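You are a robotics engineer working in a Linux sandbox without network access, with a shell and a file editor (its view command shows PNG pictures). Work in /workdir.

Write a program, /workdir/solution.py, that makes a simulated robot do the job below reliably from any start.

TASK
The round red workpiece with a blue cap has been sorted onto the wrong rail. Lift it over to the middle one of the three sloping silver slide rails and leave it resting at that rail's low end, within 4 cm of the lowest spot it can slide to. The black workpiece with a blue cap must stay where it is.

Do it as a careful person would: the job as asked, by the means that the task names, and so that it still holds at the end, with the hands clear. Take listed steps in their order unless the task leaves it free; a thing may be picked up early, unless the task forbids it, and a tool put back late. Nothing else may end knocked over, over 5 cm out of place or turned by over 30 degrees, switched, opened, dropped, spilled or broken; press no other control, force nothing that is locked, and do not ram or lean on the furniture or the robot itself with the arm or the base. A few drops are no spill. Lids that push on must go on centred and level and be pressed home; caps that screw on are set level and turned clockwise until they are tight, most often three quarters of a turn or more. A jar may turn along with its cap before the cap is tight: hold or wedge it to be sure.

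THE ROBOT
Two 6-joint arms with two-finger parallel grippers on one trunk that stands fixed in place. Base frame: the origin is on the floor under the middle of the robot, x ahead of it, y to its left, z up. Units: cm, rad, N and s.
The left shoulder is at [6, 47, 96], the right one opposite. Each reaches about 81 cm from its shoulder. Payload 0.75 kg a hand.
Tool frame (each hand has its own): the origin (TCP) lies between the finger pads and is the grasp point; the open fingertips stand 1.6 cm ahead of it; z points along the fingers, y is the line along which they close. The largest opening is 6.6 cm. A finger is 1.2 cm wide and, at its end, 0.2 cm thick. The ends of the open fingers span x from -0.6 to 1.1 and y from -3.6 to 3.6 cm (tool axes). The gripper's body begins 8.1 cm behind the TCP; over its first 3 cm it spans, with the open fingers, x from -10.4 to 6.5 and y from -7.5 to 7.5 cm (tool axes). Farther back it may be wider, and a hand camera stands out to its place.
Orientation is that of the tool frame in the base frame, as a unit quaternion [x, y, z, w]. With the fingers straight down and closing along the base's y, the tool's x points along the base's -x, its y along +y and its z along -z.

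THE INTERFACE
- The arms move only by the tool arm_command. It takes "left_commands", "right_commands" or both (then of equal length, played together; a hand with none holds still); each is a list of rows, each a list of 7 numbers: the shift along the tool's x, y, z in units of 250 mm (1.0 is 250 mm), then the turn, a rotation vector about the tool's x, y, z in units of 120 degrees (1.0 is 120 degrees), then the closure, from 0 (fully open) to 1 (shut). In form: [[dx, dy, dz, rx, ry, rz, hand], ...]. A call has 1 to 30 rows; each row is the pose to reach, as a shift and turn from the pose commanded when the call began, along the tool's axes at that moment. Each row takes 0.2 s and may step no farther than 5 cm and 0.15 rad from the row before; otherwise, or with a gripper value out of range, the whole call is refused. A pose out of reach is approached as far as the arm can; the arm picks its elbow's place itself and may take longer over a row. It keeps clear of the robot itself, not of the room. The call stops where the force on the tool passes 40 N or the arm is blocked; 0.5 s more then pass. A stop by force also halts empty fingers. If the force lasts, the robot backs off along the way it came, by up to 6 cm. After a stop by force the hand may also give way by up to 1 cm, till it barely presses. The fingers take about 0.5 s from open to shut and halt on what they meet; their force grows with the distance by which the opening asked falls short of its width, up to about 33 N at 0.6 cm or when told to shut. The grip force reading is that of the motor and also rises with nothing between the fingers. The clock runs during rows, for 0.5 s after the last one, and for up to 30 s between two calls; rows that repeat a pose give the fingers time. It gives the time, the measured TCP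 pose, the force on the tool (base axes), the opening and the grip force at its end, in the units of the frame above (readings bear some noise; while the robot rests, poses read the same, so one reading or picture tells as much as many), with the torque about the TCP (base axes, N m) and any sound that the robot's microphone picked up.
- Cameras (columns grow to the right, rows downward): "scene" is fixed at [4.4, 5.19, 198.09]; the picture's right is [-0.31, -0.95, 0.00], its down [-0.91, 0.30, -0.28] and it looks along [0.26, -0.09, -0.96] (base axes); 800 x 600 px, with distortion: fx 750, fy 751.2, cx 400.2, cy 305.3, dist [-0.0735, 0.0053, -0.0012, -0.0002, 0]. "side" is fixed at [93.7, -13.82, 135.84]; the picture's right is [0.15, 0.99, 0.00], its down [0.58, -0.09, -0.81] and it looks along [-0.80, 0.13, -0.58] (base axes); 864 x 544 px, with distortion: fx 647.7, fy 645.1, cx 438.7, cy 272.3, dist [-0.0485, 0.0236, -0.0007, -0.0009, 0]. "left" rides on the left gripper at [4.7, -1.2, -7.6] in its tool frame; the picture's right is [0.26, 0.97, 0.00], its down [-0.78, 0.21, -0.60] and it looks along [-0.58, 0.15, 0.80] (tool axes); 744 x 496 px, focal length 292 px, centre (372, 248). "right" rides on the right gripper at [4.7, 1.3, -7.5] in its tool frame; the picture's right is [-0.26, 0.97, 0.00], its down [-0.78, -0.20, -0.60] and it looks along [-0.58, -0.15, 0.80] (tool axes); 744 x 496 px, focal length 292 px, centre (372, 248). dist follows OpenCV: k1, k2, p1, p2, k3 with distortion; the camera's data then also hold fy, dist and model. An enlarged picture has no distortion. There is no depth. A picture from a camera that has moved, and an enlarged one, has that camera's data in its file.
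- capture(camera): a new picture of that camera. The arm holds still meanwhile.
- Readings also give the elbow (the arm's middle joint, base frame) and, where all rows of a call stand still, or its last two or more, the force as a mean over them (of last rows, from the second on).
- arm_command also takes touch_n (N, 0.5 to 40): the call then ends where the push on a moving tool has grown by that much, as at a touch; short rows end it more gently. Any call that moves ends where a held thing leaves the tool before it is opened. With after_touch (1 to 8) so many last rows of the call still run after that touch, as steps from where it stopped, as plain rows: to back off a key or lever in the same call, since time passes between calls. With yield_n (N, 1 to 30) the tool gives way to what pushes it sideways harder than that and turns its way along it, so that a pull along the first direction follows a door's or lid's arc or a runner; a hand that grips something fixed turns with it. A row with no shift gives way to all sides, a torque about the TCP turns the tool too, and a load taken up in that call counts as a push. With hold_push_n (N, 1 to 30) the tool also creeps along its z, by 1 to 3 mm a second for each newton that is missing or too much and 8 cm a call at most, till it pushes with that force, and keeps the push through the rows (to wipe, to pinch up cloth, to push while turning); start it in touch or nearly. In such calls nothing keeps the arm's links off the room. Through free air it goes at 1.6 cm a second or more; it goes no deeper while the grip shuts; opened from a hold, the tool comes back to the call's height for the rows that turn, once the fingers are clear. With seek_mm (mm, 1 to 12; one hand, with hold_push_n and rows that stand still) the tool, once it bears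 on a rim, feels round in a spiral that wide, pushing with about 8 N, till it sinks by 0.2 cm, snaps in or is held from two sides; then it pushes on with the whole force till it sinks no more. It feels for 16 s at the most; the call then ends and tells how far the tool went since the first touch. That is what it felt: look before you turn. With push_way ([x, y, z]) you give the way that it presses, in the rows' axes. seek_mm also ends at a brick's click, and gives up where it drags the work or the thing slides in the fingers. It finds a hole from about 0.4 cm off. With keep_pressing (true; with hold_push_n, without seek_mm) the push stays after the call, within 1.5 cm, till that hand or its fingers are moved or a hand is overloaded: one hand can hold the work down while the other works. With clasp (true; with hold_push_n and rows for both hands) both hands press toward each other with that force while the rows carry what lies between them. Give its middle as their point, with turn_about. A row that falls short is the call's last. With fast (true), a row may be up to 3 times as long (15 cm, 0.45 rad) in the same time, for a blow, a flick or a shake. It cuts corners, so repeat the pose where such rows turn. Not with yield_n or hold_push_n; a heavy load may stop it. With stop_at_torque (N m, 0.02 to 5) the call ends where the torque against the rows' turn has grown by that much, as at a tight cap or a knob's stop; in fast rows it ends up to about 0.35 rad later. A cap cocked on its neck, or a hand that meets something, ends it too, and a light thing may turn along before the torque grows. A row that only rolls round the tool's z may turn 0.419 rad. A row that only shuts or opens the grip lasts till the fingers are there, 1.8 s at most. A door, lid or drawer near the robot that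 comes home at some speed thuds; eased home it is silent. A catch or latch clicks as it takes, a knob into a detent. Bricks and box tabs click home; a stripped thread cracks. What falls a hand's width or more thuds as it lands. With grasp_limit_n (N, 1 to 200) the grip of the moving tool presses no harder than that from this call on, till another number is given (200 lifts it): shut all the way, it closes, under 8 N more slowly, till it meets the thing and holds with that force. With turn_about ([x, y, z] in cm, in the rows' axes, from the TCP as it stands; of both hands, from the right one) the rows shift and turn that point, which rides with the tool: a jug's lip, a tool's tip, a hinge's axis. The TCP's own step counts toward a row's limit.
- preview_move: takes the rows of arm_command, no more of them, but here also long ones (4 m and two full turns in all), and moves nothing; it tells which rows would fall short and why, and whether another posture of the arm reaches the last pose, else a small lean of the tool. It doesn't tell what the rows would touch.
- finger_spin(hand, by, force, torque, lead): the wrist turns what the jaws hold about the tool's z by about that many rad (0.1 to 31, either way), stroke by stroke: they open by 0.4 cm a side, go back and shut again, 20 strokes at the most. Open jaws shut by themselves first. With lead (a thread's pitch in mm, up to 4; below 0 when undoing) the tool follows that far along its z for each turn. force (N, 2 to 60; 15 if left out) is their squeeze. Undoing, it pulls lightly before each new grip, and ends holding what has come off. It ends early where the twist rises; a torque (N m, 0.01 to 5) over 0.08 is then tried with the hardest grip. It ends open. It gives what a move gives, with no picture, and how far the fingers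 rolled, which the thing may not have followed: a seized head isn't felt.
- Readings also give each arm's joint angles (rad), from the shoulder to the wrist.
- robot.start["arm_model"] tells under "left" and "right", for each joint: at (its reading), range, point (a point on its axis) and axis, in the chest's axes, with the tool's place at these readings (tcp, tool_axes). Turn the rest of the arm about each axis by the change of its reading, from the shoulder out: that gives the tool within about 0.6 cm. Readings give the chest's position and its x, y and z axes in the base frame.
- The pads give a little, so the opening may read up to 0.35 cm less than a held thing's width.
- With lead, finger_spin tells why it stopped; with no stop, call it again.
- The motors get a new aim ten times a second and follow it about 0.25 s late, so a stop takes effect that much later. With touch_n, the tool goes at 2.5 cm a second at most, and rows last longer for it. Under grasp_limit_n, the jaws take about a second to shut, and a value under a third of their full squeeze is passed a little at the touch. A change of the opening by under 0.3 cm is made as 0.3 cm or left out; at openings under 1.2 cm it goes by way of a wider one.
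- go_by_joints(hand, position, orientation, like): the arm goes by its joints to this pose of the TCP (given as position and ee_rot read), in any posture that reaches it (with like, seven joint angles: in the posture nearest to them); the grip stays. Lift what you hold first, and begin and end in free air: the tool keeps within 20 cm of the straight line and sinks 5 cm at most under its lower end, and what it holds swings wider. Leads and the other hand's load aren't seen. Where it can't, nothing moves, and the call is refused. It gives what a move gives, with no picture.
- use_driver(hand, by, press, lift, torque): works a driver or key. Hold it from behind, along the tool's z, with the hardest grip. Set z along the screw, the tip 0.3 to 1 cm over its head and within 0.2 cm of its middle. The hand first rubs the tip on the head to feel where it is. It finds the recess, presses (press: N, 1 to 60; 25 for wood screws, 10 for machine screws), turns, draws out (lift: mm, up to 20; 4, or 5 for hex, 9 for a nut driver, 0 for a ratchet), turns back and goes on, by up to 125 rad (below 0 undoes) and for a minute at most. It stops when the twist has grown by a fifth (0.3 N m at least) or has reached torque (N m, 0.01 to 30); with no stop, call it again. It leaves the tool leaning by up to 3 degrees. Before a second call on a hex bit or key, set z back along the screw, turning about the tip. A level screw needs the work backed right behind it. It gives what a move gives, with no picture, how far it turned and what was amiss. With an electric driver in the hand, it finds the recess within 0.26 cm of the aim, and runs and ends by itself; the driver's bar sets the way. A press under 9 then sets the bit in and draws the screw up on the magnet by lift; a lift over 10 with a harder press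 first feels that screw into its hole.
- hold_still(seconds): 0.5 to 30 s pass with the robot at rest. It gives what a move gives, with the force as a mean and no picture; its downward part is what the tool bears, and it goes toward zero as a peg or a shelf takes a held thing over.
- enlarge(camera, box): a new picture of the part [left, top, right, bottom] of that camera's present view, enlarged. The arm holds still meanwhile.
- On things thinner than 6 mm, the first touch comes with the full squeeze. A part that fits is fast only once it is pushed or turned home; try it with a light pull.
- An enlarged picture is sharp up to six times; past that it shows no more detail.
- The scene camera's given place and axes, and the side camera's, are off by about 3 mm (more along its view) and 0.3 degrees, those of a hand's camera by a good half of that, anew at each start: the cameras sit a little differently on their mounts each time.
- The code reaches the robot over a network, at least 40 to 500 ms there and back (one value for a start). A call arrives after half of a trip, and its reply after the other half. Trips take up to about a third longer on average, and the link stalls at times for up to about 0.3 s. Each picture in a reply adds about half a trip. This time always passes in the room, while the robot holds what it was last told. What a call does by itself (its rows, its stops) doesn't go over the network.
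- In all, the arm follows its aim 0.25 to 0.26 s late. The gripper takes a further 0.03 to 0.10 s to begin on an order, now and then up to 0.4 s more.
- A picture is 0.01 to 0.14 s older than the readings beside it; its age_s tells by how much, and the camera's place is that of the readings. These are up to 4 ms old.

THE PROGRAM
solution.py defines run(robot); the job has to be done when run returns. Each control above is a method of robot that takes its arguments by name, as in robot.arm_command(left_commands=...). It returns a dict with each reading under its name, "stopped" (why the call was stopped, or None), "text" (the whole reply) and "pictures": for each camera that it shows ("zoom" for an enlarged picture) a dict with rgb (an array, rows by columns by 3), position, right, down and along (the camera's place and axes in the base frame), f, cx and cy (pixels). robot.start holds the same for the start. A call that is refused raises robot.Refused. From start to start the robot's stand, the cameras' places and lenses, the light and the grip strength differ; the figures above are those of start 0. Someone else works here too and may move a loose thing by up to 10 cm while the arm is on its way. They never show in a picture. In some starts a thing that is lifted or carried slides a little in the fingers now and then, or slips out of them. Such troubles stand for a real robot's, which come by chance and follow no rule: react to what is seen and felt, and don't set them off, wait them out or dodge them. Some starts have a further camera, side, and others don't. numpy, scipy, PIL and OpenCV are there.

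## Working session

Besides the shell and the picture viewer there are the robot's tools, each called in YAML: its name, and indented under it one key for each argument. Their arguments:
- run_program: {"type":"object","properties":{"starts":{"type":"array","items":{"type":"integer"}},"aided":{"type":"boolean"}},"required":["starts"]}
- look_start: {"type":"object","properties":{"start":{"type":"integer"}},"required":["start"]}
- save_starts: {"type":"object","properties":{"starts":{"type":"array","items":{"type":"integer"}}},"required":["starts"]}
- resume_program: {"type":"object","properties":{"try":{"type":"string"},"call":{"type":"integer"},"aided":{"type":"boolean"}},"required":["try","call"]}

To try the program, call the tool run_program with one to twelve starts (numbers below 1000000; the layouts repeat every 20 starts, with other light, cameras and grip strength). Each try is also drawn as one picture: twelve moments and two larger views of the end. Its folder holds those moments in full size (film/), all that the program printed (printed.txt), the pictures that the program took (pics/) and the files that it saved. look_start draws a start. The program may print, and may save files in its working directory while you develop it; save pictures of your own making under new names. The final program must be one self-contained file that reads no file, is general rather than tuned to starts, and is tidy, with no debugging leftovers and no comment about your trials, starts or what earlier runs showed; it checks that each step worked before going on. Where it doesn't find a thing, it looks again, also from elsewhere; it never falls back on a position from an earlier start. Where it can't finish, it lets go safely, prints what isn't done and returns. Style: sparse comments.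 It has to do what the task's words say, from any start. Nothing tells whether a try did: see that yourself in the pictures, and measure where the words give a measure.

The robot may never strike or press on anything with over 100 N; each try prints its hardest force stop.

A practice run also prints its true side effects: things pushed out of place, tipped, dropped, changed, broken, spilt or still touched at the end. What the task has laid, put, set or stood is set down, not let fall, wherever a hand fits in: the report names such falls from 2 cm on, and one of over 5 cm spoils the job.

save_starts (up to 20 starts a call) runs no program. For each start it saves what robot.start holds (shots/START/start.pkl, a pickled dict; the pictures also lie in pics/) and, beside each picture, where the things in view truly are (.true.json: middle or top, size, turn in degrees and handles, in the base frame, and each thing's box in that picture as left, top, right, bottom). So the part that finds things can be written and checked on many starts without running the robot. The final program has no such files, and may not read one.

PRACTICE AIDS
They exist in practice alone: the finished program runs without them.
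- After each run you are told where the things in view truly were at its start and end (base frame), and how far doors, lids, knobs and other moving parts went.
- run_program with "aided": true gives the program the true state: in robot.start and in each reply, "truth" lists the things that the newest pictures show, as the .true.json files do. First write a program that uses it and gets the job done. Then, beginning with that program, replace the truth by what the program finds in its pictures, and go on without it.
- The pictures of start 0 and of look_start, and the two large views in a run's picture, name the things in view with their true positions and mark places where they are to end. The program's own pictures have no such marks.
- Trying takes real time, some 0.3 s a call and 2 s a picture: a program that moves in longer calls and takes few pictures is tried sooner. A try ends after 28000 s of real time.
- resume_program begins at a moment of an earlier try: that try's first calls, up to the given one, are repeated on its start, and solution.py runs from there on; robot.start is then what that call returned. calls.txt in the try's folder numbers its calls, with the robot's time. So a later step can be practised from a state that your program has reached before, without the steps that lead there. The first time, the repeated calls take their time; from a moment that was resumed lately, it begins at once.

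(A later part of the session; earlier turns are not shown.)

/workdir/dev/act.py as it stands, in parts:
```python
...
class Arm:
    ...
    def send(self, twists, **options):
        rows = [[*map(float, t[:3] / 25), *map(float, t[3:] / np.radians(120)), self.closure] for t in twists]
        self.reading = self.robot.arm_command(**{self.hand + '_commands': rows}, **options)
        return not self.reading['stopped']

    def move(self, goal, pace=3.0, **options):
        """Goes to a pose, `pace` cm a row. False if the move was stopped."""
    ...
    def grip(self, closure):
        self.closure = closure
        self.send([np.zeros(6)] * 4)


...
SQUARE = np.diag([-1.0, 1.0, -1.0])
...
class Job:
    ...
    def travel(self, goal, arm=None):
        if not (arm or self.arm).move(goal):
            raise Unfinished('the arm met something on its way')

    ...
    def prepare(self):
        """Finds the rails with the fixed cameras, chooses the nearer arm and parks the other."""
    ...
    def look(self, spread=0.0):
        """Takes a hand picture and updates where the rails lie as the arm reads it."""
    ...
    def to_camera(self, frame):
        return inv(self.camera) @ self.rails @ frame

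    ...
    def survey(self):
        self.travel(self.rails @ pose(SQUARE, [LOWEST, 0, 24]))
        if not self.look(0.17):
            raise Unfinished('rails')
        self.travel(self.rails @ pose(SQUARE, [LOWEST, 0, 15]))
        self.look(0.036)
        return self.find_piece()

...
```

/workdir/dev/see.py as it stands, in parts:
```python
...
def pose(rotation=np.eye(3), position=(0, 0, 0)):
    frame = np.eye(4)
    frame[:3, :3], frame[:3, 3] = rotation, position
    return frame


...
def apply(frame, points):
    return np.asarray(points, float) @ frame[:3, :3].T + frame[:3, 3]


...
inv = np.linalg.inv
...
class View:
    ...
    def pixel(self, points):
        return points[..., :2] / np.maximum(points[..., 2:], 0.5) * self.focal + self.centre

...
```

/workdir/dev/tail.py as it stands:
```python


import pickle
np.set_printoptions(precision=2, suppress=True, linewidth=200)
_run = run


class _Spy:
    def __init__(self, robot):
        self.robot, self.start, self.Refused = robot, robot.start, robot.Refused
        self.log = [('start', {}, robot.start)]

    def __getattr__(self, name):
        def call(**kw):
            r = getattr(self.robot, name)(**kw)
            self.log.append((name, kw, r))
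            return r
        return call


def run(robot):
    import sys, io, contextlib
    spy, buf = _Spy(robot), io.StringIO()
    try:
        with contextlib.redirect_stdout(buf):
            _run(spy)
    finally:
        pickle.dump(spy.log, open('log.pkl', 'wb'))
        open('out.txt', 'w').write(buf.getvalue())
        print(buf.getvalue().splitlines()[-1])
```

```bash
cd /workdir; cat > dev/exp1.py <<'E'


def run(robot):
    job = Job(robot)
    job.prepare()
    job.survey()
    arm = job.arm
    job.travel(job.rails @ pose(SQUARE, [3, 0, 9])); job.look(.024)
    def raw(name, d, n=1, hold=0):
        q, p = arm.angles, arm.tool
        arm.send([np.r_[d, 0, 0, 0] * min(1, (k + 1) / n) for k in range(n + hold)])
        print('RAW', name, d, (inv(p) @ arm.tool)[:3, 3], ((arm.angles - q) * 1000).round())
    for k in range(4): raw('zero', [0, 0, 0])
    for k in range(3): raw('zero4', [0, 0, 0], 4)
    for k in range(8): raw('step', [0, 0, .2])
    for k in range(3):
        raw('y', [0, 2, 0], 2); raw('y', [0, -2, 0], 2)
    for k in range(3):
        raw('yslow', [0, 2, 0], 8, 2); raw('yslow', [0, -2, 0], 8, 2)
    for h in (4.5, 3.6, 3.3, 3.15, 3.0, 2.9, 2.8, 2.7, 2.6):
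        arm.move(job.rails @ pose(SQUARE, [3, 0, h]), .3); job.look()
        at = (inv(job.rails) @ arm.tool)[:3, 3]
        arm.closure = 0.33
        arm.send([np.zeros(6)] * 6, grasp_limit_n=5)
        print('WALL', at, (inv(job.rails) @ arm.tool)[:3, 3], arm.opening)
        hit = arm.opening > 5
        arm.grip(0)
        if hit: break
    job.travel(arm.tool @ pose(position=[0, 0, -8]))
    job.travel(job.rails @ pose(SQUARE, [2.4, 7.63, 9])); job.look(.024)
    for h in (7, 5.5):
        job.travel(job.rails @ pose(SQUARE, [2.4, 7.63, h])); job.look()
        u, v = job.view.pixel(apply(job.to_camera(np.eye(4)), [2.25, 7.63, 3]))
        robot.enlarge(camera='right', box=[int(u - 120), int(v - 80), int(u + 120), int(v + 80)])
E
(echo "import copy"; cat dev/see.py dev/act.py dev/exp1.py dev/tail.py) > solution.py
```

```text
(no output)
```

run_program:
  starts: [1,3]
  aided: true

```text
start 1: the program ran to its end; ended at 94 s after 70 calls; force stops 0; side effects: none; picture: runs/007_start1/film.png
truly, at the start (base frame, cm): capped workpiece middle [47.8, -0.6, 81.3], turned -90.0 degrees; second slide rail top [57.3, -8.2, 83.6], turned -90.0 degrees; sorter air pressure knob middle [44.9, -25.3, 95.1], turned to 1440.0 degrees (shut 0.0, open 2400.0); sorter air valve middle [49.3, -25.3, 83.6], turned to 90.0 degrees (shut 0.0, open 90.0); cap feeder air pressure knob middle [45.0, -40.5, 93.6], turned to 1440.0 degrees (shut 0.0, open 2400.0); cap middle [47.2, -0.6, 82.8], turned -90.0 degrees; cap feeder air valve middle [49.4, -40.5, 82.1], turned to 90.0 degrees (shut 0.0, open 90.0); cap middle [50.0, 29.0, 81.3], turned -90.0 degrees; third belt pusher middle [75.9, -15.9, 90.4], slid to 0.0 (shut 0.0, open 6.2);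 capped workpiece middle [50.0, 29.0, 79.7], turned -90.0 degrees; workpiece magazine pusher middle [60.5, 11.0, 82.2], slid to 0.0 (shut 0.0, open 8.0); second belt pusher middle [75.9, -8.2, 90.4], slid to 0.0 (shut 0.0, open 6.2); workpiece middle [67.7, 11.0, 94.7], turned 25.0 degrees; cap middle [62.8, -48.5, 88.1], turned -5.0 degrees; workpiece middle [67.7, 11.0, 92.2], turned 2.0 degrees; cap middle [62.8, -48.5, 86.8], turned -22.0 degrees
truly, at the end (base frame, cm): capped workpiece middle [47.8, -0.6, 81.3], turned -90.0 degrees; second slide rail top [57.3, -8.2, 83.6], turned -90.0 degrees; cap middle [47.2, -0.6, 82.8], turned -90.0 degrees; workpiece middle [67.7, 11.0, 87.2], turned -44.0 degrees; workpiece middle [67.7, 11.0, 89.7], turned -21.0 degrees; workpiece middle [67.7, 11.0, 92.2], turned 2.0 degrees; sorter air valve middle [49.3, -25.3, 83.6], turned to 90.0 degrees (shut 0.0, open 90.0); workpiece middle [67.7, 11.0, 94.7], turned 25.0 degrees; sorter air pressure knob middle [44.9, -25.3, 95.1], turned to 1440.0 degrees (shut 0.0, open 2400.0); first belt pusher middle [75.9, -0.6, 90.4], slid to 0.0 (shut 0.0, open 6.2); cap middle [50.0, 29.0, 81.3], turned -90.0 degrees; capped workpiece middle [50.0, 29.0, 79.7], turned -90.0 degrees; second belt pusher middle [75.9, -8.2, 90.4], slid to 0.0 (shut 0.0, open 6.2); third belt pusher middle [75.9, -15.9, 90.4], slid to 0.0 (shut 0.0, open 6.2); cap feeder air valve middle [49.4, -40.5, 82.1], turned to 90.0 degrees (shut 0.0, open 90.0); cap feeder air pressure knob middle [45.0, -40.5, 93.6], turned to 1440.0 degrees (shut 0.0, open 2400.0)
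truly, parts that move: sorter air pressure knob turns from 0 (shut) to 2400 (open) degrees: 1440 at the start, 1440 to 1440 on the way, 1440 at the end; sorter air valve turns from 0 (shut) to 90 (open) degrees: 90 at the start, 90 to 90 on the way, 90 at the end; cap feeder air pressure knob turns from 0 (shut) to 2400 (open) degrees: 1440 at the start, 1440 to 1440 on the way, 1440 at the end; cap feeder air valve turns from 0 (shut) to 90 (open) degrees: 90 at the start, 90 to 90 on the way, 90 at the end; third belt pusher slides from 0 (shut) to 62 (open) mm: 0 at the start, 0 to 0 on the way, 0 at the end; workpiece magazine pusher slides from 0 (shut) to 80 (open) mm: 0 at the start, 0 to 0 on the way, 0 at the end; second belt pusher slides from 0 (shut) to 62 (open) mm: 0 at the start, 0 to 0 on the way, 0 at the end; first belt pusher slides from 0 (shut) to 62 (open) mm: 0 at the start, 0 to 0 on the way, 0 at the end
  look share 0.76 ends 19 change [-0.06 -0.    0.02] [-0.01  0.1   0.11] tool [2.72 7.85 5.63] [ 0.67 -0.37  0.01]

start 3: the program ran to its end; ended at 95 s after 66 calls; force stops 0; side effects: none; picture: runs/007_start3/film.png
truly, at the start (base frame, cm): capped workpiece middle [37.8, -0.6, 81.3], turned -90.0 degrees; second slide rail top [47.3, -8.2, 83.6], turned -90.0 degrees; sorter air pressure knob middle [34.9, -25.3, 95.1], turned to 1440.0 degrees (shut 0.0, open 2400.0); cap middle [37.2, -0.6, 82.8], turned -90.0 degrees; sorter air valve middle [39.3, -25.3, 83.6], turned to 90.0 degrees (shut 0.0, open 90.0); cap feeder air pressure knob middle [35.0, -40.5, 93.6], turned to 1440.0 degrees (shut 0.0, open 2400.0); workpiece middle [57.7, 11.0, 94.7], turned 25.0 degrees; workpiece middle [57.7, 11.0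, 92.2], turned 2.0 degrees; cap middle [40.0, 29.0, 81.3], turned -90.0 degrees; workpiece middle [57.7, 11.0, 89.7], turned -21.0 degrees; capped workpiece middle [40.0, 29.0, 79.7], turned -90.0 degrees; workpiece middle [57.7, 11.0, 87.2], turned -44.0 degrees; cap feeder air valve middle [39.4, -40.5, 82.1], turned to 90.0 degrees (shut 0.0, open 90.0); third belt pusher middle [65.9, -15.9, 90.4], slid to 0.0 (shut 0.0, open 6.2); second belt pusher middle [65.9, -8.2, 90.4], slid to 0.0 (shut 0.0, open 6.2); first belt pusher middle [65.9, -0.6, 90.4], slid to 0.0 (shut 0.0, open 6.2)
truly, at the end (base frame, cm): capped workpiece middle [37.8, -0.6, 81.3], turned -90.0 degrees; second slide rail top [47.3, -8.2, 83.6], turned -90.0 degrees; cap middle [37.2, -0.6, 82.8], turned -90.0 degrees; workpiece middle [57.7, 11.0, 87.2], turned -44.0 degrees; sorter air valve middle [39.3, -25.3, 83.6], turned to 90.0 degrees (shut 0.0, open 90.0); workpiece middle [57.7, 11.0, 89.7], turned -21.0 degrees; workpiece middle [57.7, 11.0, 92.2], turned 2.0 degrees; workpiece middle [57.7, 11.0, 94.7], turned 25.0 degrees; sorter air pressure knob middle [34.9, -25.3, 95.1], turned to 1440.0 degrees (shut 0.0, open 2400.0); first belt pusher middle [65.9, -0.6, 90.4], slid to 0.0 (shut 0.0, open 6.2); cap middle [40.0, 29.0, 81.3], turned -90.0 degrees; capped workpiece middle [40.0, 29.0, 79.7], turned -90.0 degrees; second belt pusher middle [65.9, -8.2, 90.4], slid to 0.0 (shut 0.0, open 6.2); third belt pusher middle [65.9, -15.9, 90.4], slid to 0.0 (shut 0.0, open 6.2); cap feeder air valve middle [39.4, -40.5, 82.1], turned to 90.0 degrees (shut 0.0, open 90.0); cap feeder air pressure knob middle [35.0, -40.5, 93.6], turned to 1440.0 degrees (shut 0.0, open 2400.0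)
truly, parts that move: sorter air pressure knob turns from 0 (shut) to 2400 (open) degrees: 1440 at the start, 1440 to 1440 on the way, 1440 at the end; sorter air valve turns from 0 (shut) to 90 (open) degrees: 90 at the start, 90 to 90 on the way, 90 at the end; cap feeder air pressure knob turns from 0 (shut) to 2400 (open) degrees: 1440 at the start, 1440 to 1440 on the way, 1440 at the end; cap feeder air valve turns from 0 (shut) to 90 (open) degrees: 90 at the start, 90 to 90 on the way, 90 at the end; third belt pusher slides from 0 (shut) to 62 (open) mm: 0 at the start, 0 to 0 on the way, 0 at the end; second belt pusher slides from 0 (shut) to 62 (open) mm: 0 at the start, 0 to 0 on the way, 0 at the end; first belt pusher slides from 0 (shut) to 62 (open) mm: 0 at the start, 0 to 0 on the way, 0 at the end; workpiece magazine pusher slides from 0 (shut) to 80 (open) mm: 0 at the start, 0 to 0 on the way, 0 at the end
  look share 0.92 ends 50 change [ 0.05 -0.02  0.  ] [ 0.02 -0.08 -0.02] tool [2.36 7.49 5.18] [ 0.    0.25 -0.12]
```

```bash
cd /workdir; for d in $(ls -d runs/*_start1 | tail -1) $(ls -d runs/*_start3 | tail -1); do echo $d; grep -E "RAW|WALL" $d/out.txt; done
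```

```text
runs/007_start1
RAW zero [0, 0, 0] [0.03 0.01 0.15] [ 0.  1.  2.  0. -1.  0.]
RAW zero [0, 0, 0] [ 0.01 -0.01  0.02] [0. 2. 0. 0. 0. 0.]
RAW zero [0, 0, 0] [ 0.02 -0.02  0.02] [-2.  0.  0.  0.  0.  0.]
RAW zero [0, 0, 0] [ 0.02 -0.01  0.01] [0. 0. 2. 0. 0. 0.]
RAW zero4 [0, 0, 0] [ 0.02 -0.01  0.04] [0. 0. 0. 0. 0. 0.]
RAW zero4 [0, 0, 0] [ 0.01 -0.03  0.04] [0. 0. 0. 0. 0. 0.]
RAW zero4 [0, 0, 0] [ 0.01 -0.01  0.03] [0. 2. 0. 0. 0. 0.]
RAW step [0, 0, 0.2] [ 0.08 -0.05  0.27] [ 0.  5.  0.  0. -2. -2.]
RAW step [0, 0, 0.2] [ 0.01 -0.06  0.29] [-3.  5.  0.  0. -4. -2.]
RAW step [0, 0, 0.2] [-0.09 -0.01  0.16] [-2.  2.  0.  0. -3.  0.]
RAW step [0, 0, 0.2] [0.06 0.04 0.22] [-2.  4. -2.  0. -5.  0.]
RAW step [0, 0, 0.2] [0.03 0.04 0.17] [ 0.  5.  0.  0. -2.  0.]
RAW step [0, 0, 0.2] [ 0.02 -0.04  0.28] [-2.  5.  0.  0. -3.  0.]
RAW step [0, 0, 0.2] [-0.02 -0.02  0.14] [-1.  2. -2.  0. -4.  0.]
RAW step [0, 0, 0.2] [0.06 0.02 0.27] [ 0.  7. -2.  0. -2.  0.]
RAW y [0, 2, 0] [-0.26  1.79  0.05] [ 17.  54. -99.   0.  44.   0.]
RAW y [0, -2, 0] [ 1.   -1.66  1.8 ] [-16.  -7.  80.   0. -42.   0.]
RAW y [0, 2, 0] [-0.93  1.74 -1.83] [ 20.  10. -85.   0.  44.   0.]
RAW y [0, -2, 0] [ 0.99 -1.88  1.68] [-20. -15.  90.  -2. -46.   0.]
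RAW y [0, 2, 0] [-1.13  1.81 -1.71] [ 16.  19. -96.   4.  49.   0.]
RAW y [0, -2, 0] [ 0.86 -1.76  1.76] [-19. -11.  81.   0. -43.  -3.]
RAW yslow [0, 2, 0] [-0.78  1.72 -1.81] [ 19.   9. -77.   0.  41.   0.]
RAW yslow [0, -2, 0] [ 1.03 -1.88  1.71] [-17. -16.  91.  -2. -47.   1.]
RAW yslow [0, 2, 0] [-1.04  1.79 -1.75] [ 17.  14. -89.   0.  46.   0.]
RAW yslow [0, -2, 0] [ 1.14 -1.82  1.63] [-16. -14.  90.   0. -46.   0.]
RAW yslow [0, 2, 0] [-1.04  1.82 -1.58] [ 16.  18. -92.   0.  44.   2.]
RAW yslow [0, -2, 0] [ 0.98 -1.89  1.51] [-17. -18.  91.   0. -44.   0.]
WALL [ 2.95 -0.04  4.94] [ 3.01 -0.13  4.89] 4.51
WALL [4.03 0.46 5.64] [4.1  0.51 5.58] 4.51
WALL [ 3.06 -0.11  3.29] [ 3.08 -0.08  3.24] 4.53
WALL [ 3.11 -0.09  3.22] [2.82 0.22 3.2 ] 4.49
WALL [3.2  0.15 3.06] [3.2  0.5  3.11] 4.58
WALL [ 2.97 -0.14  2.73] [2.87 0.04 2.82] 5.61
runs/007_start3
RAW zero [0, 0, 0] [ 0.02 -0.06  0.14] [-1.  0.  3. -2. -4.  0.]
RAW zero [0, 0, 0] [ 0.01 -0.02  0.04] [0. 2. 0. 0. 0. 0.]
RAW zero [0, 0, 0] [ 0.01 -0.02  0.01] [0. 0. 2. 0. 0. 0.]
RAW zero [0, 0, 0] [ 0.01 -0.01  0.02] [0. 0. 0. 0. 0. 0.]
RAW zero4 [0, 0, 0] [0.02 0.   0.03] [0. 0. 2. 0. 0. 0.]
RAW zero4 [0, 0, 0] [ 0.01 -0.02  0.03] [0. 0. 0. 0. 0. 0.]
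RAW zero4 [0, 0, 0] [-0.01 -0.02  0.04] [ 0.  2.  0.  0. -1.  0.]
RAW step [0, 0, 0.2] [0.01 0.01 0.04] [0. 0. 0. 0. 0. 0.]
RAW step [0, 0, 0.2] [ 0.08 -0.04  0.23] [ 0.  5.  0.  0. -2.  0.]
RAW step [0, 0, 0.2] [-0.    0.02  0.26] [-2.  5.  0. -2. -5.  0.]
RAW step [0, 0, 0.2] [-0.07  0.03  0.08] [-2.  2.  0.  0. -6.  0.]
RAW step [0, 0, 0.2] [-0.04  0.07  0.16] [-2.  4.  0. -1. -5. -2.]
RAW step [0, 0, 0.2] [ 0.05 -0.03  0.14] [ 0.  1.  0.  0. -2.  2.]
RAW step [0, 0, 0.2] [-0.01 -0.05  0.22] [-1.  6.  0.  0. -1.  0.]
RAW step [0, 0, 0.2] [-0.01  0.03  0.13] [-2.  1.  0. -2. -4.  0.]
RAW y [0, 2, 0] [-0.24  1.62  0.39] [ 14.  54. -79.   3.  30.   2.]
RAW y [0, -2, 0] [ 0.82 -1.77  1.38] [-16. -10.  70.  -3. -32.  -2.]
RAW y [0, 2, 0] [-0.85  1.67 -1.47] [ 14.   9. -68.   3.  32.   0.]
RAW y [0, -2, 0] [ 0.88 -1.69  1.49] [-14.  -7.  70.  -3. -33.   0.]
RAW y [0, 2, 0] [-0.64  1.83 -1.46] [ 19.  10. -74.   2.  33.   5.]
RAW y [0, -2, 0] [ 0.77 -1.72  1.35] [-15.  -9.  70.  -2. -32.  -2.]
RAW yslow [0, 2, 0] [-0.83  1.71 -1.49] [ 15.   9. -73.   3.  35.   0.]
RAW yslow [0, -2, 0] [ 0.77 -1.73  1.36] [-15.  -9.  70.  -1. -31.  -3.]
RAW yslow [0, 2, 0] [-0.87  1.7  -1.4 ] [ 12.  11. -72.   1.  31.   2.]
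RAW yslow [0, -2, 0] [ 0.89 -1.82  1.37] [-14. -12.  75.  -3. -33.  -2.]
RAW yslow [0, 2, 0] [-0.76  1.79 -1.46] [ 17.  12. -75.   3.  35.   3.]
RAW yslow [0, -2, 0] [ 0.78 -1.84  1.44] [-17. -12.  77.  -3. -37.  -1.]
WALL [3.15 0.13 5.11] [3.21 0.08 5.02] 4.51
WALL [3.7  0.5  5.25] [3.82 0.62 5.28] 4.51
WALL [ 2.62 -0.05  3.18] [ 2.51 -0.18  2.99] 4.51
WALL [3.09 0.26 3.28] [3.26 0.28 3.23] 4.51
WALL [2.76 0.07 2.91] [2.73 0.08 2.87] 5.61
```

```bash
cd /workdir; ls; ls dev; cat dev/see.py
```

```text
dev
pics
runs
shots
solution.py
start0
act.py
base.py
exp1.py
hyst.py
keep.pkl
m.jpg
m.png
m0.jpg
m1.jpg
m2.jpg
m3.jpg
meas.py
mont.py
rect.py
see.py
t1.py
t2.py
t3.py
t4.py
t5.py
t6.py
tail.py
import cv2
import numpy as np
from scipy.ndimage import map_coordinates
from scipy.spatial.transform import Rotation

# Part sizes in cm. Rail frame: origin on the middle rail's floor at its low
# end, x up the slope, y across the rails, z out of the floor.
SLOPE = np.radians(21)
RAIL_PITCH, RAIL_HALF, RAIL_LENGTH, WALL = 7.63, 2.78, 24.0, 1.35
RADIUS, BODY, HEIGHT, CHAMFER = 2.0, 2.5, 3.5, 0.12
LOWEST = 2.23
BLUE, RED = 0.16, 0.2
FINGERTIP = 1.6


def pose(rotation=np.eye(3), position=(0, 0, 0)):
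    frame = np.eye(4)
    frame[:3, :3], frame[:3, 3] = rotation, position
    return frame


def turn(vector):
    return Rotation.from_rotvec(vector).as_matrix()


def turn_of(rotation):
    return Rotation.from_matrix(rotation).as_rotvec()


def apply(frame, points):
    return np.asarray(points, float) @ frame[:3, :3].T + frame[:3, 3]


def unit(vector):
    return vector / np.linalg.norm(vector, axis=-1, keepdims=True)


inv = np.linalg.inv


def sample(image, pixels):
    return map_coordinates(image, [pixels[..., 1], pixels[..., 0]], order=1, mode='nearest')


class View:
    """An undistorted picture with its camera."""

    def __init__(self, picture):
        self.focal = np.array([picture['f'], picture.get('fy', picture['f'])], float)
        self.centre = np.array([picture['cx'], picture['cy']], float) - 0.5
        axes = np.column_stack([picture[k] for k in ('right', 'down', 'along')])
        self.frame = pose(Rotation.from_matrix(axes).as_matrix(), picture['position'])
        self.matrix = np.array([[self.focal[0], 0, self.centre[0]], [0, self.focal[1], self.centre[1]], [0, 0, 1]])
        rgb = np.ascontiguousarray(picture['rgb'], np.uint8)
        if picture.get('dist') is not None:
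            rgb = cv2.undistort(rgb, self.matrix, np.array(picture['dist'], float))
        self.rgb = rgb.astype(np.float32)
        self.shade = np.log(self.rgb.mean(2) + 20)
        self.free = np.zeros(rgb.shape[:2], np.float32)
        self.free[3:-3, 3:-3] = 1
        r, g, b = cv2.split(cv2.GaussianBlur(self.rgb, (0, 0), 0.8))
        self.blue = (b - r) / (b + r + 20)
        self.red = (r - np.maximum(g, b)) / (r + g + 20)

    def pixel(self, points):
        return points[..., :2] / np.maximum(points[..., 2:], 0.5) * self.focal + self.centre

    def ray(self, pixels):
        flat = (np.asarray(pixels, float) - self.centre) / self.focal
        return unit(np.concatenate([flat, np.ones(flat.shape[:-1] + (1,))], -1))

    def hide(self, pixels, margin):
        hull = cv2.convexHull(np.clip(pixels, -5000, 5000).astype(np.int32))
        cv2.fillConvexPoly(self.free, hull, 0)
        cv2.polylines(self.free, [hull], True, 0, 2 * margin)


def rail_outline():
    """Points on the rails' outer top edges, with the edges' directions and outward normals."""
    rows = []
    for middle in (-RAIL_PITCH, 0, RAIL_PITCH):
        for side in (-1, 1):
            for x in np.geomspace(8.3, 7 + RAIL_LENGTH, 32) - 8:
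                rows.append([x, middle + side * RAIL_HALF, WALL, 1, 0, 0, 0, side, 0])
        for y in np.linspace(-2.4, 2.4, 18):
            rows.append([0, middle + y, WALL - 0.05, 0, 1, 0, -1, 0, 0])
    return np.split(np.array(rows), 3, axis=1)


EDGE_POINTS, EDGE_ALONG, EDGE_OUT = rail_outline()
END_EDGE = EDGE_ALONG[:, 1] > 0
EDGE_GLOW = 0.6  # px by which blur widens the thin bright wall tops


def edge_pixels(view, rails):
    at = view.pixel(apply(rails, EDGE_POINTS))
    along = view.pixel(apply(rails, EDGE_POINTS + 0.1 * EDGE_ALONG)) - at
    out = view.pixel(apply(rails, EDGE_POINTS + 0.1 * EDGE_OUT)) - at
    normal = unit(along[:, ::-1] * [1, -1] + 1e-9)
    normal *= np.sign((normal * out).sum(1, keepdims=True))
    return at + EDGE_GLOW * normal, normal


def gradients(view, blur):
    shade = cv2.GaussianBlur(view.shade, (0, 0), blur)
    return [cv2.Sobel(shade, cv2.CV_32F, dx, 1 - dx, ksize=1) * blur * view.free for dx in (1, 0)]


def darkening(gradient, pixels, normal):
    return -(sample(gradient[0], pixels) * normal[..., 0] + sample(gradient[1], pixels) * normal[..., 1])


def snap_rails(view, rails, gradient, reaches):
    """Pulls the outline onto bright-to-dark edges. Gives the pose, the share of the
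    visible outline that lies on such an edge, and the number of points on the end plates."""
    for reach in reaches:
        at, normal = edge_pixels(view, rails)
        steps = np.arange(-reach, reach + 0.1, 0.5)
        fall = darkening(gradient, at[:, None] + steps[:, None] * normal[:, None], normal[:, None])
        peak = np.zeros(fall.shape, bool)
        peak[:, 1:-1] = (fall[:, 1:-1] > fall[:, :-2]) & (fall[:, 1:-1] >= fall[:, 2:])
        merit = peak * np.tanh(fall / 0.25) * np.exp(-0.7 * (steps / reach) ** 2)
        best = merit.argmax(1).clip(1, len(steps) - 2)
        rows = np.arange(len(at))
        a, b, c = (fall[rows, best + k] for k in (-1, 0, 1))
        offset = steps[best] + 0.25 * np.clip((a - c) / (a - 2 * b + c - 1e-9), -1, 1)
        visible = sample(view.free, at) > 0.99
        found = visible & (merit[rows, best] > 0.08)
        if found.sum() < 30:
            return rails, 0.0, 0
        basis = np.vstack([np.zeros(6), np.diag([1e-4] * 3 + [1e-3] * 3)])
        moved = np.array([view.pixel(apply(rails @ pose(turn(k[:3]), k[3:]), EDGE_POINTS)) for k in basis])
        slope = (((moved[1:] - moved[0]) * normal).sum(2) / basis[1:].sum(1)[:, None]).T[found]
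        step = np.zeros(6)
        for _ in range(5):
            weight = 1 / (1 + ((offset[found] - slope @ step) / (0.25 * reach)) ** 2) ** 2
            lhs = slope.T @ (slope * weight[:, None]) + np.diag([3e3] * 3 + [2.0] * 3)
            step = np.linalg.solve(lhs, slope.T @ (weight * offset[found]))
        rails = rails @ pose(turn(step[:3]), step[3:])
    on_edge = found & (np.abs(offset) < 1.0)
    return rails, on_edge.sum() / max(visible.sum(), 70), int((on_edge & END_EDGE).sum())


def fit_rails(view, guess, spread):
    """The rails' pose in the camera's frame, from a guess that may be off by `spread` rad."""
    coarse, fine = gradients(view, 2.5), gradients(view, 1.0)
    grid = np.arange(-spread, spread + 1e-6, 0.012)
    turns = turn(np.stack(np.meshgrid(grid, grid, grid[::2]), -1).reshape(-1, 3))
    normal = edge_pixels(view, guess)[1][::2]
    pixels = view.pixel(np.einsum('nij,pj->npi', turns, apply(guess, EDGE_POINTS[::2])))
    score = np.tanh(darkening(coarse, pixels, normal) / 0.2).sum(1)
    starts = [guess]
    for _ in range(8):
        k = score.argmax()
        starts.append(pose(turns[k]) @ guess)
        score[np.abs(turns - turns[k]).max((1, 2)) < 0.028] = -np.inf
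    fits = [snap_rails(view, start, fine, (12, 9, 7, 5, 4, 3, 3, 2, 2)) for start in starts]
    return max(fits, key=lambda fit: fit[1] + 0.004 * fit[2])


def search_rails(view):
    """Looks for the three rails anywhere within reach: bright bands that are plain along
    their length, with darker gaps. Gives a score and their pose in the base frame."""
    cell = 0.25
    smooth, to_camera = cv2.GaussianBlur(view.shade, (0, 0), 0.9), inv(view.frame)
    middles = (-RAIL_PITCH, 0, RAIL_PITCH)

    def band(image, start, end, width, places):
        size = max(1, round(width / cell)) | 1, max(1, round((end - start) / cell))
        mean = cv2.blur(image, size, anchor=(size[0] // 2, 0))
        mean = np.roll(mean, -round(start / cell), 0)
        return sum(np.roll(mean, -round(y / cell), 1) for y in places) / len(places)

    def best_in(frame, low, high):
        shape = np.round((np.array(high) - low) / cell).astype(int)
        plane = np.array([[0, cell, low[0]], [cell, 0, low[1]], [0, 0, WALL], [0, 0, 1]])
        warp = view.matrix @ (to_camera @ frame)[:3] @ plane
        flat = cv2.warpPerspective(smooth, warp, (int(shape[1]), int(shape[0])), borderMode=cv2.BORDER_REPLICATE,
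                                   flags=cv2.INTER_LINEAR | cv2.WARP_INVERSE_MAP)
        across, up = (cv2.Sobel(flat, cv2.CV_32F, dx, 1 - dx, ksize=1) for dx in (1, 0))
        sides, marks = np.tanh(across / 0.15), np.tanh((up / 0.15) ** 2)
        score = 0.5 * (band(sides, 0, RAIL_LENGTH, 0, [y - RAIL_HALF for y in middles])
                       - band(sides, 0, RAIL_LENGTH, 0, [y + RAIL_HALF for y in middles]))
        gaps = (-RAIL_PITCH / 2, RAIL_PITCH / 2)
        bright = band(flat, 1, RAIL_LENGTH, 4.5, middles) - band(flat, 1, RAIL_LENGTH, 1.5, gaps)
        score += 0.7 * np.tanh(bright / 0.5)
        score += band(marks, 1, RAIL_LENGTH, 1.5, gaps) - 3 * band(marks, 1.8, RAIL_LENGTH + 0.2, 4.5, middles)
        score += 0.1 * band(marks, -0.5, 0.25, 4.5, middles)
        score += 0.1 * band(marks, RAIL_LENGTH + 0.25, RAIL_LENGTH + 1.25, 4.5, middles)
        score = score[:-round((RAIL_LENGTH + 1.5) / cell)]
        i, j = np.unravel_index(score.argmax(), score.shape)
        return float(score[i, j]), frame @ pose(position=[low[0] + i * cell, low[1] + j * cell, 0])

    def sloped(yaw, position):
        return pose(turn([0, 0, np.radians(yaw)]) @ turn([0, -SLOPE, 0]), position)

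    rough = max((best_in(sloped(yaw, [0, 0, height]), (15, -50), (105, 50)) + (yaw,)
                 for yaw in range(-24, 25, 3) for height in range(45, 86, 2)), key=lambda item: item[0])
    return max((best_in(sloped(rough[2] + yaw, apply(rough[1], [0, 0, rise])), (-6, -18), (34, 18))
                for yaw in np.arange(-2, 2.1, 0.5) for rise in np.arange(-3, 3.1, 0.5)), key=lambda item: item[0])


def finger_corners(opening, side, back):
    """A finger's outline as the hand camera sees it, from its tip to `back` cm behind (tool frame)."""
    y = side * opening / 2
    tip = np.array([[0.94, y, FINGERTIP], [-0.09, y, FINGERTIP]])
    root = tip + back * np.array([[0.17, side * 0.535, -1], [-0.18, 0, -1]])
    return np.array([root[0], tip[0], tip[1], root[1]])


def fit_mount(views, tool, opening):
    """Corrects the tool's pose in the hand camera's frame by the outline of the open fingers."""
    points, along = [], []
    for side in (-1, 1):
        corners = finger_corners(opening, side, 2.6)
        for a, b, count in zip(corners, corners[1:], (14, 8, 14)):
            points += [a + t * (b - a) for t in np.linspace(0.12, 0.88, count)]
            along += [side * unit(b - a)] * count
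    points, view = np.array(points), views[0]

    def pixels(shift):
        return view.pixel(apply(tool, points + shift))

    normal = unit(pixels(0.05 * np.array(along)) - pixels(0))[:, ::-1] * [1, -1]
    slopes = [gradients(v, 1.2) for v in views]
    best = np.zeros(3)
    for step, count in ((0.06, 10), (0.015, 5)):
        grid = step * np.arange(-count, count + 1)
        shifts = best + np.stack(np.meshgrid(grid, grid, grid), -1).reshape(-1, 3)
        at = pixels(shifts[:, None])
        score = np.mean([np.tanh(darkening(g, at, normal) / 0.6).mean(1) for g in slopes], 0)
        best = shifts[(score - 0.05 * (shifts ** 2).sum(1)).argmax()]
    return tool @ pose(position=best)


def hide_fingers(view, tool, opening):
    for side in (-1, 1):
        view.hide(view.pixel(apply(tool, finger_corners(opening, side, 7.5))), 6)


def rings(*radius_and_height):
    angle = np.linspace(0, 2 * np.pi, 180, endpoint=False)
    return np.vstack([np.column_stack([r * np.cos(angle), r * np.sin(angle), np.full(180, h)])
                      for r, h in radius_and_height])


# Workpiece frame: origin in the middle of its foot, z toward the cap.
CAP_POINTS = rings((RADIUS - CHAMFER, HEIGHT), (RADIUS, HEIGHT - CHAMFER), (RADIUS, BODY))
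BODY_POINTS = rings((RADIUS, BODY), (RADIUS, 0))
COMPASS = rings((1, 0))[::2, :2]


def fit_cap(view, piece, stiffness, reaches=(10, 7, 5, 3, 2, 2)):
    """Pulls the cap's silhouette onto the edge of the blue; `stiffness` holds its axis to the guess.
    Gives the workpiece's pose in the camera's frame and the share of the silhouette that fits."""
    tint = cv2.GaussianBlur(view.rgb[..., 2] - view.rgb[..., 0], (0, 0), 1.0)
    basis = np.diag([1e-4] * 2 + [1e-3] * 3)
    top, leaning = pose(position=[0, 0, HEIGHT]), np.zeros(2)

    def moved(step):
        return piece @ top @ pose(turn([*step[:2], 0]), step[2:]) @ inv(top)

    for reach in reaches:
        rim = CAP_POINTS[(view.pixel(apply(piece, CAP_POINTS)) @ COMPASS.T).argmax(0)]
        at = view.pixel(apply(piece, rim))
        steps = np.arange(-reach, reach + 0.1, 0.25)
        line = at[:, None] + steps[:, None] * COMPASS[:, None]
        fall = sample(tint, line - 0.75 * COMPASS[:, None]) - sample(tint, line + 0.75 * COMPASS[:, None])
        offset = steps[fall.argmax(1)]
        edge = at + offset[:, None] * COMPASS
        found = (fall.max(1) > 5) & (sample(view.blue, edge - 2.5 * COMPASS) > BLUE)
        found &= (edge > 2).all(1) & (edge < np.array(tint.shape[::-1]) - 3).all(1)
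        if found.sum() < 30:
            return piece, 0.0
        slope = np.array([((view.pixel(apply(moved(k), rim)) - at) * COMPASS).sum(1) / k.sum() for k in basis]).T[found]
        prior, step = np.diag([stiffness] * 2 + [0.1] * 3), np.zeros(5)
        for scale in (2, 1, 0.5, 0.3, 0.3):
            weight = 1 / (1 + ((offset[found] - slope @ step) / (scale * reach)) ** 2) ** 2
            step = np.linalg.solve(slope.T @ (slope * weight[:, None]) + prior,
                                   slope.T @ (weight * offset[found]) - prior @ np.r_[leaning, 0, 0, 0])
        piece, leaning = moved(step), leaning + step[:2]
    return piece, float((found & (np.abs(offset) < 1.0)).mean())
```

```bash
cd /workdir; cat dev/act.py; echo ------; cat dev/tail.py; echo -----; cat dev/mont.py
```

```text
def find_caps(view, axes):
    """Poses (camera frame) of all things with a round blue cap, standing along one of `axes`."""
    mask = cv2.morphologyEx((view.blue > BLUE).astype(np.uint8), cv2.MORPH_OPEN, np.ones((7, 7), np.uint8))
    found = []
    for contour in cv2.findContours(mask, cv2.RETR_EXTERNAL, cv2.CHAIN_APPROX_NONE)[0]:
        if cv2.contourArea(contour) < 200:
            continue
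        rays = view.ray(contour[:, 0])
        middle = unit(rays.mean(0))
        distance = RADIUS / np.tan(np.percentile(np.arccos((rays @ middle).clip(-1, 1)), 80))
        fits = []
        for axis in axes:
            guess = pose(axis, middle * distance - (HEIGHT - 0.4) * axis[:, 2])
            fits.append(fit_cap(view, guess, 1e6))
        piece, share = max(fits, key=lambda fit: fit[1])
        if share > 0.5:
            found.append(piece)
    return found


def red_share(view, piece):
    """How much of the body's visible band just under the cap is red; None where too little of it shows."""
    band, cap = np.zeros((2,) + view.red.shape, np.uint8)
    for mask, points in ((band, rings((RADIUS, BODY), (RADIUS, WALL))), (cap, CAP_POINTS)):
        cv2.fillConvexPoly(mask, cv2.convexHull(view.pixel(apply(piece, points)).round().astype(np.int32)), 1)
    shown = (band > cv2.dilate(cap, np.ones((3, 3), np.uint8))) & (view.free > 0)
    return float((view.red[shown] > RED).mean()) if shown.sum() >= 15 else None


class Unfinished(Exception):
    pass


class Arm:
    """Straight moves that take up the slack which friction leaves in each soft joint."""

    def __init__(self, robot, hand):
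        self.robot, self.hand, self.reading = robot, hand, robot.start
        self.model = robot.start['arm_model'][hand]
        self.joints = [j for j, axis in enumerate(self.model['axis']) if np.any(axis)]
        self.slack = np.array([0.002, 0.02, 0.01, 0.005, 0.004, 0.004])
        self.side = np.zeros(6)
        self.closure = 0.0

    @property
    def tool(self):
        return pose(Rotation.from_quat(self.reading[self.hand + '_ee_rot']).as_matrix(),
                    self.reading[self.hand + '_position'])

    @property
    def angles(self):
        return np.array(self.reading[self.hand + '_joint angles'])[self.joints]

    @property
    def opening(self):
        return self.reading[self.hand + '_gripper_width']

    def jacobian(self):
        frame, lines = np.eye(4), []
        for j, angle in zip(self.joints, self.angles):
            axis, point = frame[:3, :3] @ self.model['axis'][j], apply(frame, self.model['point'][j])
            rotation = turn(axis * (angle - self.model['at'][j]))
            frame = pose(rotation, point - rotation @ point) @ frame
            lines.append((axis, point))
        tcp = apply(frame, self.model['tcp'])
        return np.array([np.r_[np.cross(axis, tcp - point), axis] for axis, point in lines]).T

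    def send(self, twists, **options):
        rows = [[*map(float, t[:3] / 25), *map(float, t[3:] / np.radians(120)), self.closure] for t in twists]
        self.reading = self.robot.arm_command(**{self.hand + '_commands': rows}, **options)
        return not self.reading['stopped']

    def move(self, goal, pace=3.0, **options):
        """Goes to a pose, `pace` cm a row. False if the move was stopped."""
        tool, before, jacobian = self.tool, self.angles, self.jacobian()
        twist = np.r_[goal[:3, 3] - tool[:3, 3], turn_of(goal[:3, :3] @ tool[:3, :3].T)]
        wanted = np.linalg.lstsq(jacobian, twist, rcond=1e-5)[0]
        flip = np.where(np.abs(wanted) > 0.0015, np.sign(wanted) - self.side, 0)
        lead = jacobian @ (flip * self.slack)
        count = int(np.ceil(max(np.linalg.norm(twist[:3]) / pace, np.linalg.norm(twist[3:]) / 0.1, 1)))
        shares = np.arange(0 if np.linalg.norm(lead[:3]) > 0.5 else 1, min(count, 28) + 1) / count
        axes = turn(jacobian[3:] @ (self.side * self.slack)) @ tool[:3, :3]
        free = self.send([((lead + share * twist).reshape(2, 3) @ axes).ravel() for share in shares], **options)
        moved = self.angles - before
        ran = np.abs(moved) > 0.003
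        side = np.where(ran, np.sign(moved), (self.side + flip + (wanted - moved) / self.slack).clip(-1, 1))
        if free and np.linalg.norm(twist[:3]) < 5:
            learn = ran & (np.abs(flip) > 1.2) & (moved * flip > 0)
            self.slack[learn] *= np.exp((0.25 * (wanted - moved) * np.sign(flip) / self.slack).clip(-0.3, 0.2))[learn]
        self.side = side
        if free and count > 28:
            return self.move(goal, pace, **options)
        return free

    def grip(self, closure):
        self.closure = closure
        self.send([np.zeros(6)] * 4)


# Tool axes in the rail frame: fingers square to the rails' floor, closing across the rails.
SQUARE = np.diag([-1.0, 1.0, -1.0])
GRIP_HEIGHT = WALL + 0.25 + FINGERTIP
PAD_MIDDLE = 0.2
CARRY_HEIGHT = WALL + 0.7
SET_DOWN = LOWEST + 0.6


class Job:
    def __init__(self, robot):
        self.robot = robot
        self.arms = {hand: Arm(robot, hand) for hand in ('left', 'right')}
        self.arm = self.rails = self.mount = self.view = self.held = None
        self.open_views = []

    def picture(self, camera):
        return View(self.robot.capture(camera=camera)['pictures'][camera])

    def travel(self, goal, arm=None):
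        if not (arm or self.arm).move(goal):
            raise Unfinished('the arm met something on its way')

    def park(self, arm):
        shoulder = np.array(arm.model['point'][1]) + self.robot.start['chest position']
        self.travel(pose(SQUARE, shoulder * [1, 0.55, 1] + [20, 0, 14]), arm)

    def prepare(self):
        """Finds the rails with the fixed cameras, chooses the nearer arm and parks the other."""
        for arm in self.arms.values():
            raised = arm.tool
            raised[2, 3] = max(raised[2, 3], self.robot.start['chest position'][2] + 12)
            self.travel(raised, arm)
        cameras = [name for name in ('scene', 'side') if name in self.robot.start['pictures']]
        for attempt in range(2):
            for camera in cameras:
                score, self.rails = search_rails(self.picture(camera))
                print('rails', camera, round(score, 2), self.rails[:3, 3])
                if score > 1.15:
                    near, far = ('left', 'right') if self.rails[1, 3] > 0 else ('right', 'left')
                    self.arm = self.arms[near]
                    self.park(self.arms[far])
                    return
            for arm in self.arms.values():
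                self.park(arm)
        raise Unfinished('the slide rails were not found')

    def look(self, spread=0.0):
        """Takes a hand picture and updates where the rails lie as the arm reads it."""
        arm = self.arm
        self.view = view = self.picture(arm.hand)
        self.nominal = inv(view.frame) @ arm.tool
        if arm.opening > 6.4 and len(self.open_views) < 4:
            self.open_views.append(copy.deepcopy(view))
            self.mount = inv(self.nominal) @ fit_mount(self.open_views, self.nominal, arm.opening)
        in_camera = self.nominal @ self.mount
        hide_fingers(view, in_camera, arm.opening)
        view.free[cv2.dilate((view.blue > BLUE).astype(np.uint8), np.ones((9, 9), np.uint8)) > 0] = 0
        self.camera = arm.tool @ inv(in_camera)
        guess = inv(self.camera) @ self.rails
        if spread:
            rails, share, ends = fit_rails(view, guess, spread)
        else:
            rails, share, ends = snap_rails(view, guess, gradients(view, 1.0), (6, 4, 3, 3, 2, 2))
        change = inv(guess) @ rails
        print('  look share %.2f ends %d' % (share, ends), 'change', change[:3, 3], np.degrees(turn_of(change[:3, :3])),
              'tool', (inv(rails) @ in_camera)[:3, 3], np.degrees(turn_of((inv(rails) @ in_camera)[:3, :3] @ SQUARE)))
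        if share > 0.55:
            self.rails = self.camera @ rails
        return share > 0.55

    def to_rails(self, frame):
        return inv(self.rails) @ self.camera @ frame

    def to_camera(self, frame):
        return inv(self.camera) @ self.rails @ frame

    def find_piece(self):
        axes = [self.to_camera(pose(turn([0, lean, 0])))[:3, :3] for lean in (0, SLOPE)]
        for cap in find_caps(self.view, axes):
            piece, red = self.to_rails(cap), red_share(self.view, cap)
            print('  cap', piece[:3, 3], piece[:3, 2], red)
            if red is not None and red > 0.15 and np.linalg.norm(piece[:3, 3]) < 30:
                return piece

    def survey(self):
        self.travel(self.rails @ pose(SQUARE, [LOWEST, 0, 24]))
        if not self.look(0.17):
            raise Unfinished('rails')
        self.travel(self.rails @ pose(SQUARE, [LOWEST, 0, 15]))
        self.look(0.036)
        return self.find_piece()

    def pick(self, piece):
        for height, within in ((10, 1.0), (5.8, 0.25), (4.2, 0.2), (GRIP_HEIGHT, 0.15)):
            for _ in range(4):
                goal = pose(SQUARE, [piece[0, 3] + PAD_MIDDLE, piece[1, 3], height])
                self.arm.move(self.rails @ goal, 3 if height > 5 else 0.6)
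                self.look(0.024 if height > 6 else 0)
                piece = self.find_piece()
                miss = (inv(self.rails) @ self.arm.tool)[:3, 3] - [piece[0, 3] + PAD_MIDDLE, piece[1, 3], height]
                print('pick', height, miss, self.arm.reading['stopped'], self.arm.reading['right_force'], self.arm.slack * 1000)
                if np.abs(miss * [0.7, 1, 1]).max() < within:
                    break
        self.arm.grip(1.0)
        print('grip', self.arm.opening, self.arm.reading['right_finger_force'], self.arm.reading['right_force'])
        self.held = inv(self.arm.tool) @ self.rails @ piece
        return self.feel()

    def feel(self):
        self.look()
        guess = inv(self.camera) @ self.arm.tool @ self.held
        cap, share = fit_cap(self.view, guess, 300)
        self.held = inv(self.arm.tool) @ self.camera @ cap
        piece = self.to_rails(cap)
        print('  held', self.held[:3, 3], self.held[:3, 2], round(share, 2), 'at', piece[:3, 3], piece[:3, 2], self.arm.opening, red_share(self.view, cap))
        return piece

    def place(self, piece):
        for spot, within, pace in (([SET_DOWN, piece[1, 3], CARRY_HEIGHT], 0.4, 1), ([SET_DOWN, 0, CARRY_HEIGHT], 0.2, 2),
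                                   ([SET_DOWN, 0, 0.8], 0.2, 0.6), ([SET_DOWN, 0, -0.1], 0.25, 0.3)):
            for _ in range(4):
                goal = pose(SQUARE, spot - SQUARE @ self.held[:3, 3])
                self.arm.move(self.rails @ goal, pace)
                piece = self.feel()
                miss = piece[:3, 3] - spot
                print('place', spot, miss, self.arm.reading['stopped'], self.arm.reading['right_force'])
                if np.abs(miss * [0.6, 1, 1]).max() < within:
                    break
        self.arm.grip(0.0)
        self.travel(self.arm.tool @ pose(position=[0, 0, -8]))


def run(robot):
    job = Job(robot)
    job.prepare()
    piece = job.survey()
    job.place(job.pick(piece))
    print(job.survey())
------


import pickle
np.set_printoptions(precision=2, suppress=True, linewidth=200)
_run = run


class _Spy:
    def __init__(self, robot):
        self.robot, self.start, self.Refused = robot, robot.start, robot.Refused
        self.log = [('start', {}, robot.start)]

    def __getattr__(self, name):
        def call(**kw):
            r = getattr(self.robot, name)(**kw)
            self.log.append((name, kw, r))
            return r
        return call


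def run(robot):
    import sys, io, contextlib
    spy, buf = _Spy(robot), io.StringIO()
    try:
        with contextlib.redirect_stdout(buf):
            _run(spy)
    finally:
        pickle.dump(spy.log, open('log.pkl', 'wb'))
        open('out.txt', 'w').write(buf.getvalue())
        print(buf.getvalue().splitlines()[-1])
-----
import sys, cv2, numpy as np
out, cols, w = sys.argv[1], int(sys.argv[2]), int(sys.argv[3])
ims=[]
for f in sys.argv[4:]:
    im=cv2.imread(f); h=int(w*2/3)
    k=min(w/im.shape[1],h/im.shape[0]); im=cv2.resize(im,None,fx=k,fy=k,interpolation=cv2.INTER_AREA)
    c=np.zeros((h,w,3),np.uint8); c[:im.shape[0],:im.shape[1]]=im[:h,:w]
    p=f.split('/'); cv2.putText(c,(p[1] if len(p)>2 else '')+' '+p[-1][:-4],(5,18),0,.55,(0,255,255),1); ims.append(c)
while len(ims)%cols: ims.append(ims[0]*0)
cv2.imwrite(out,np.vstack([np.hstack(ims[i:i+cols]) for i in range(0,len(ims),cols)]))
```

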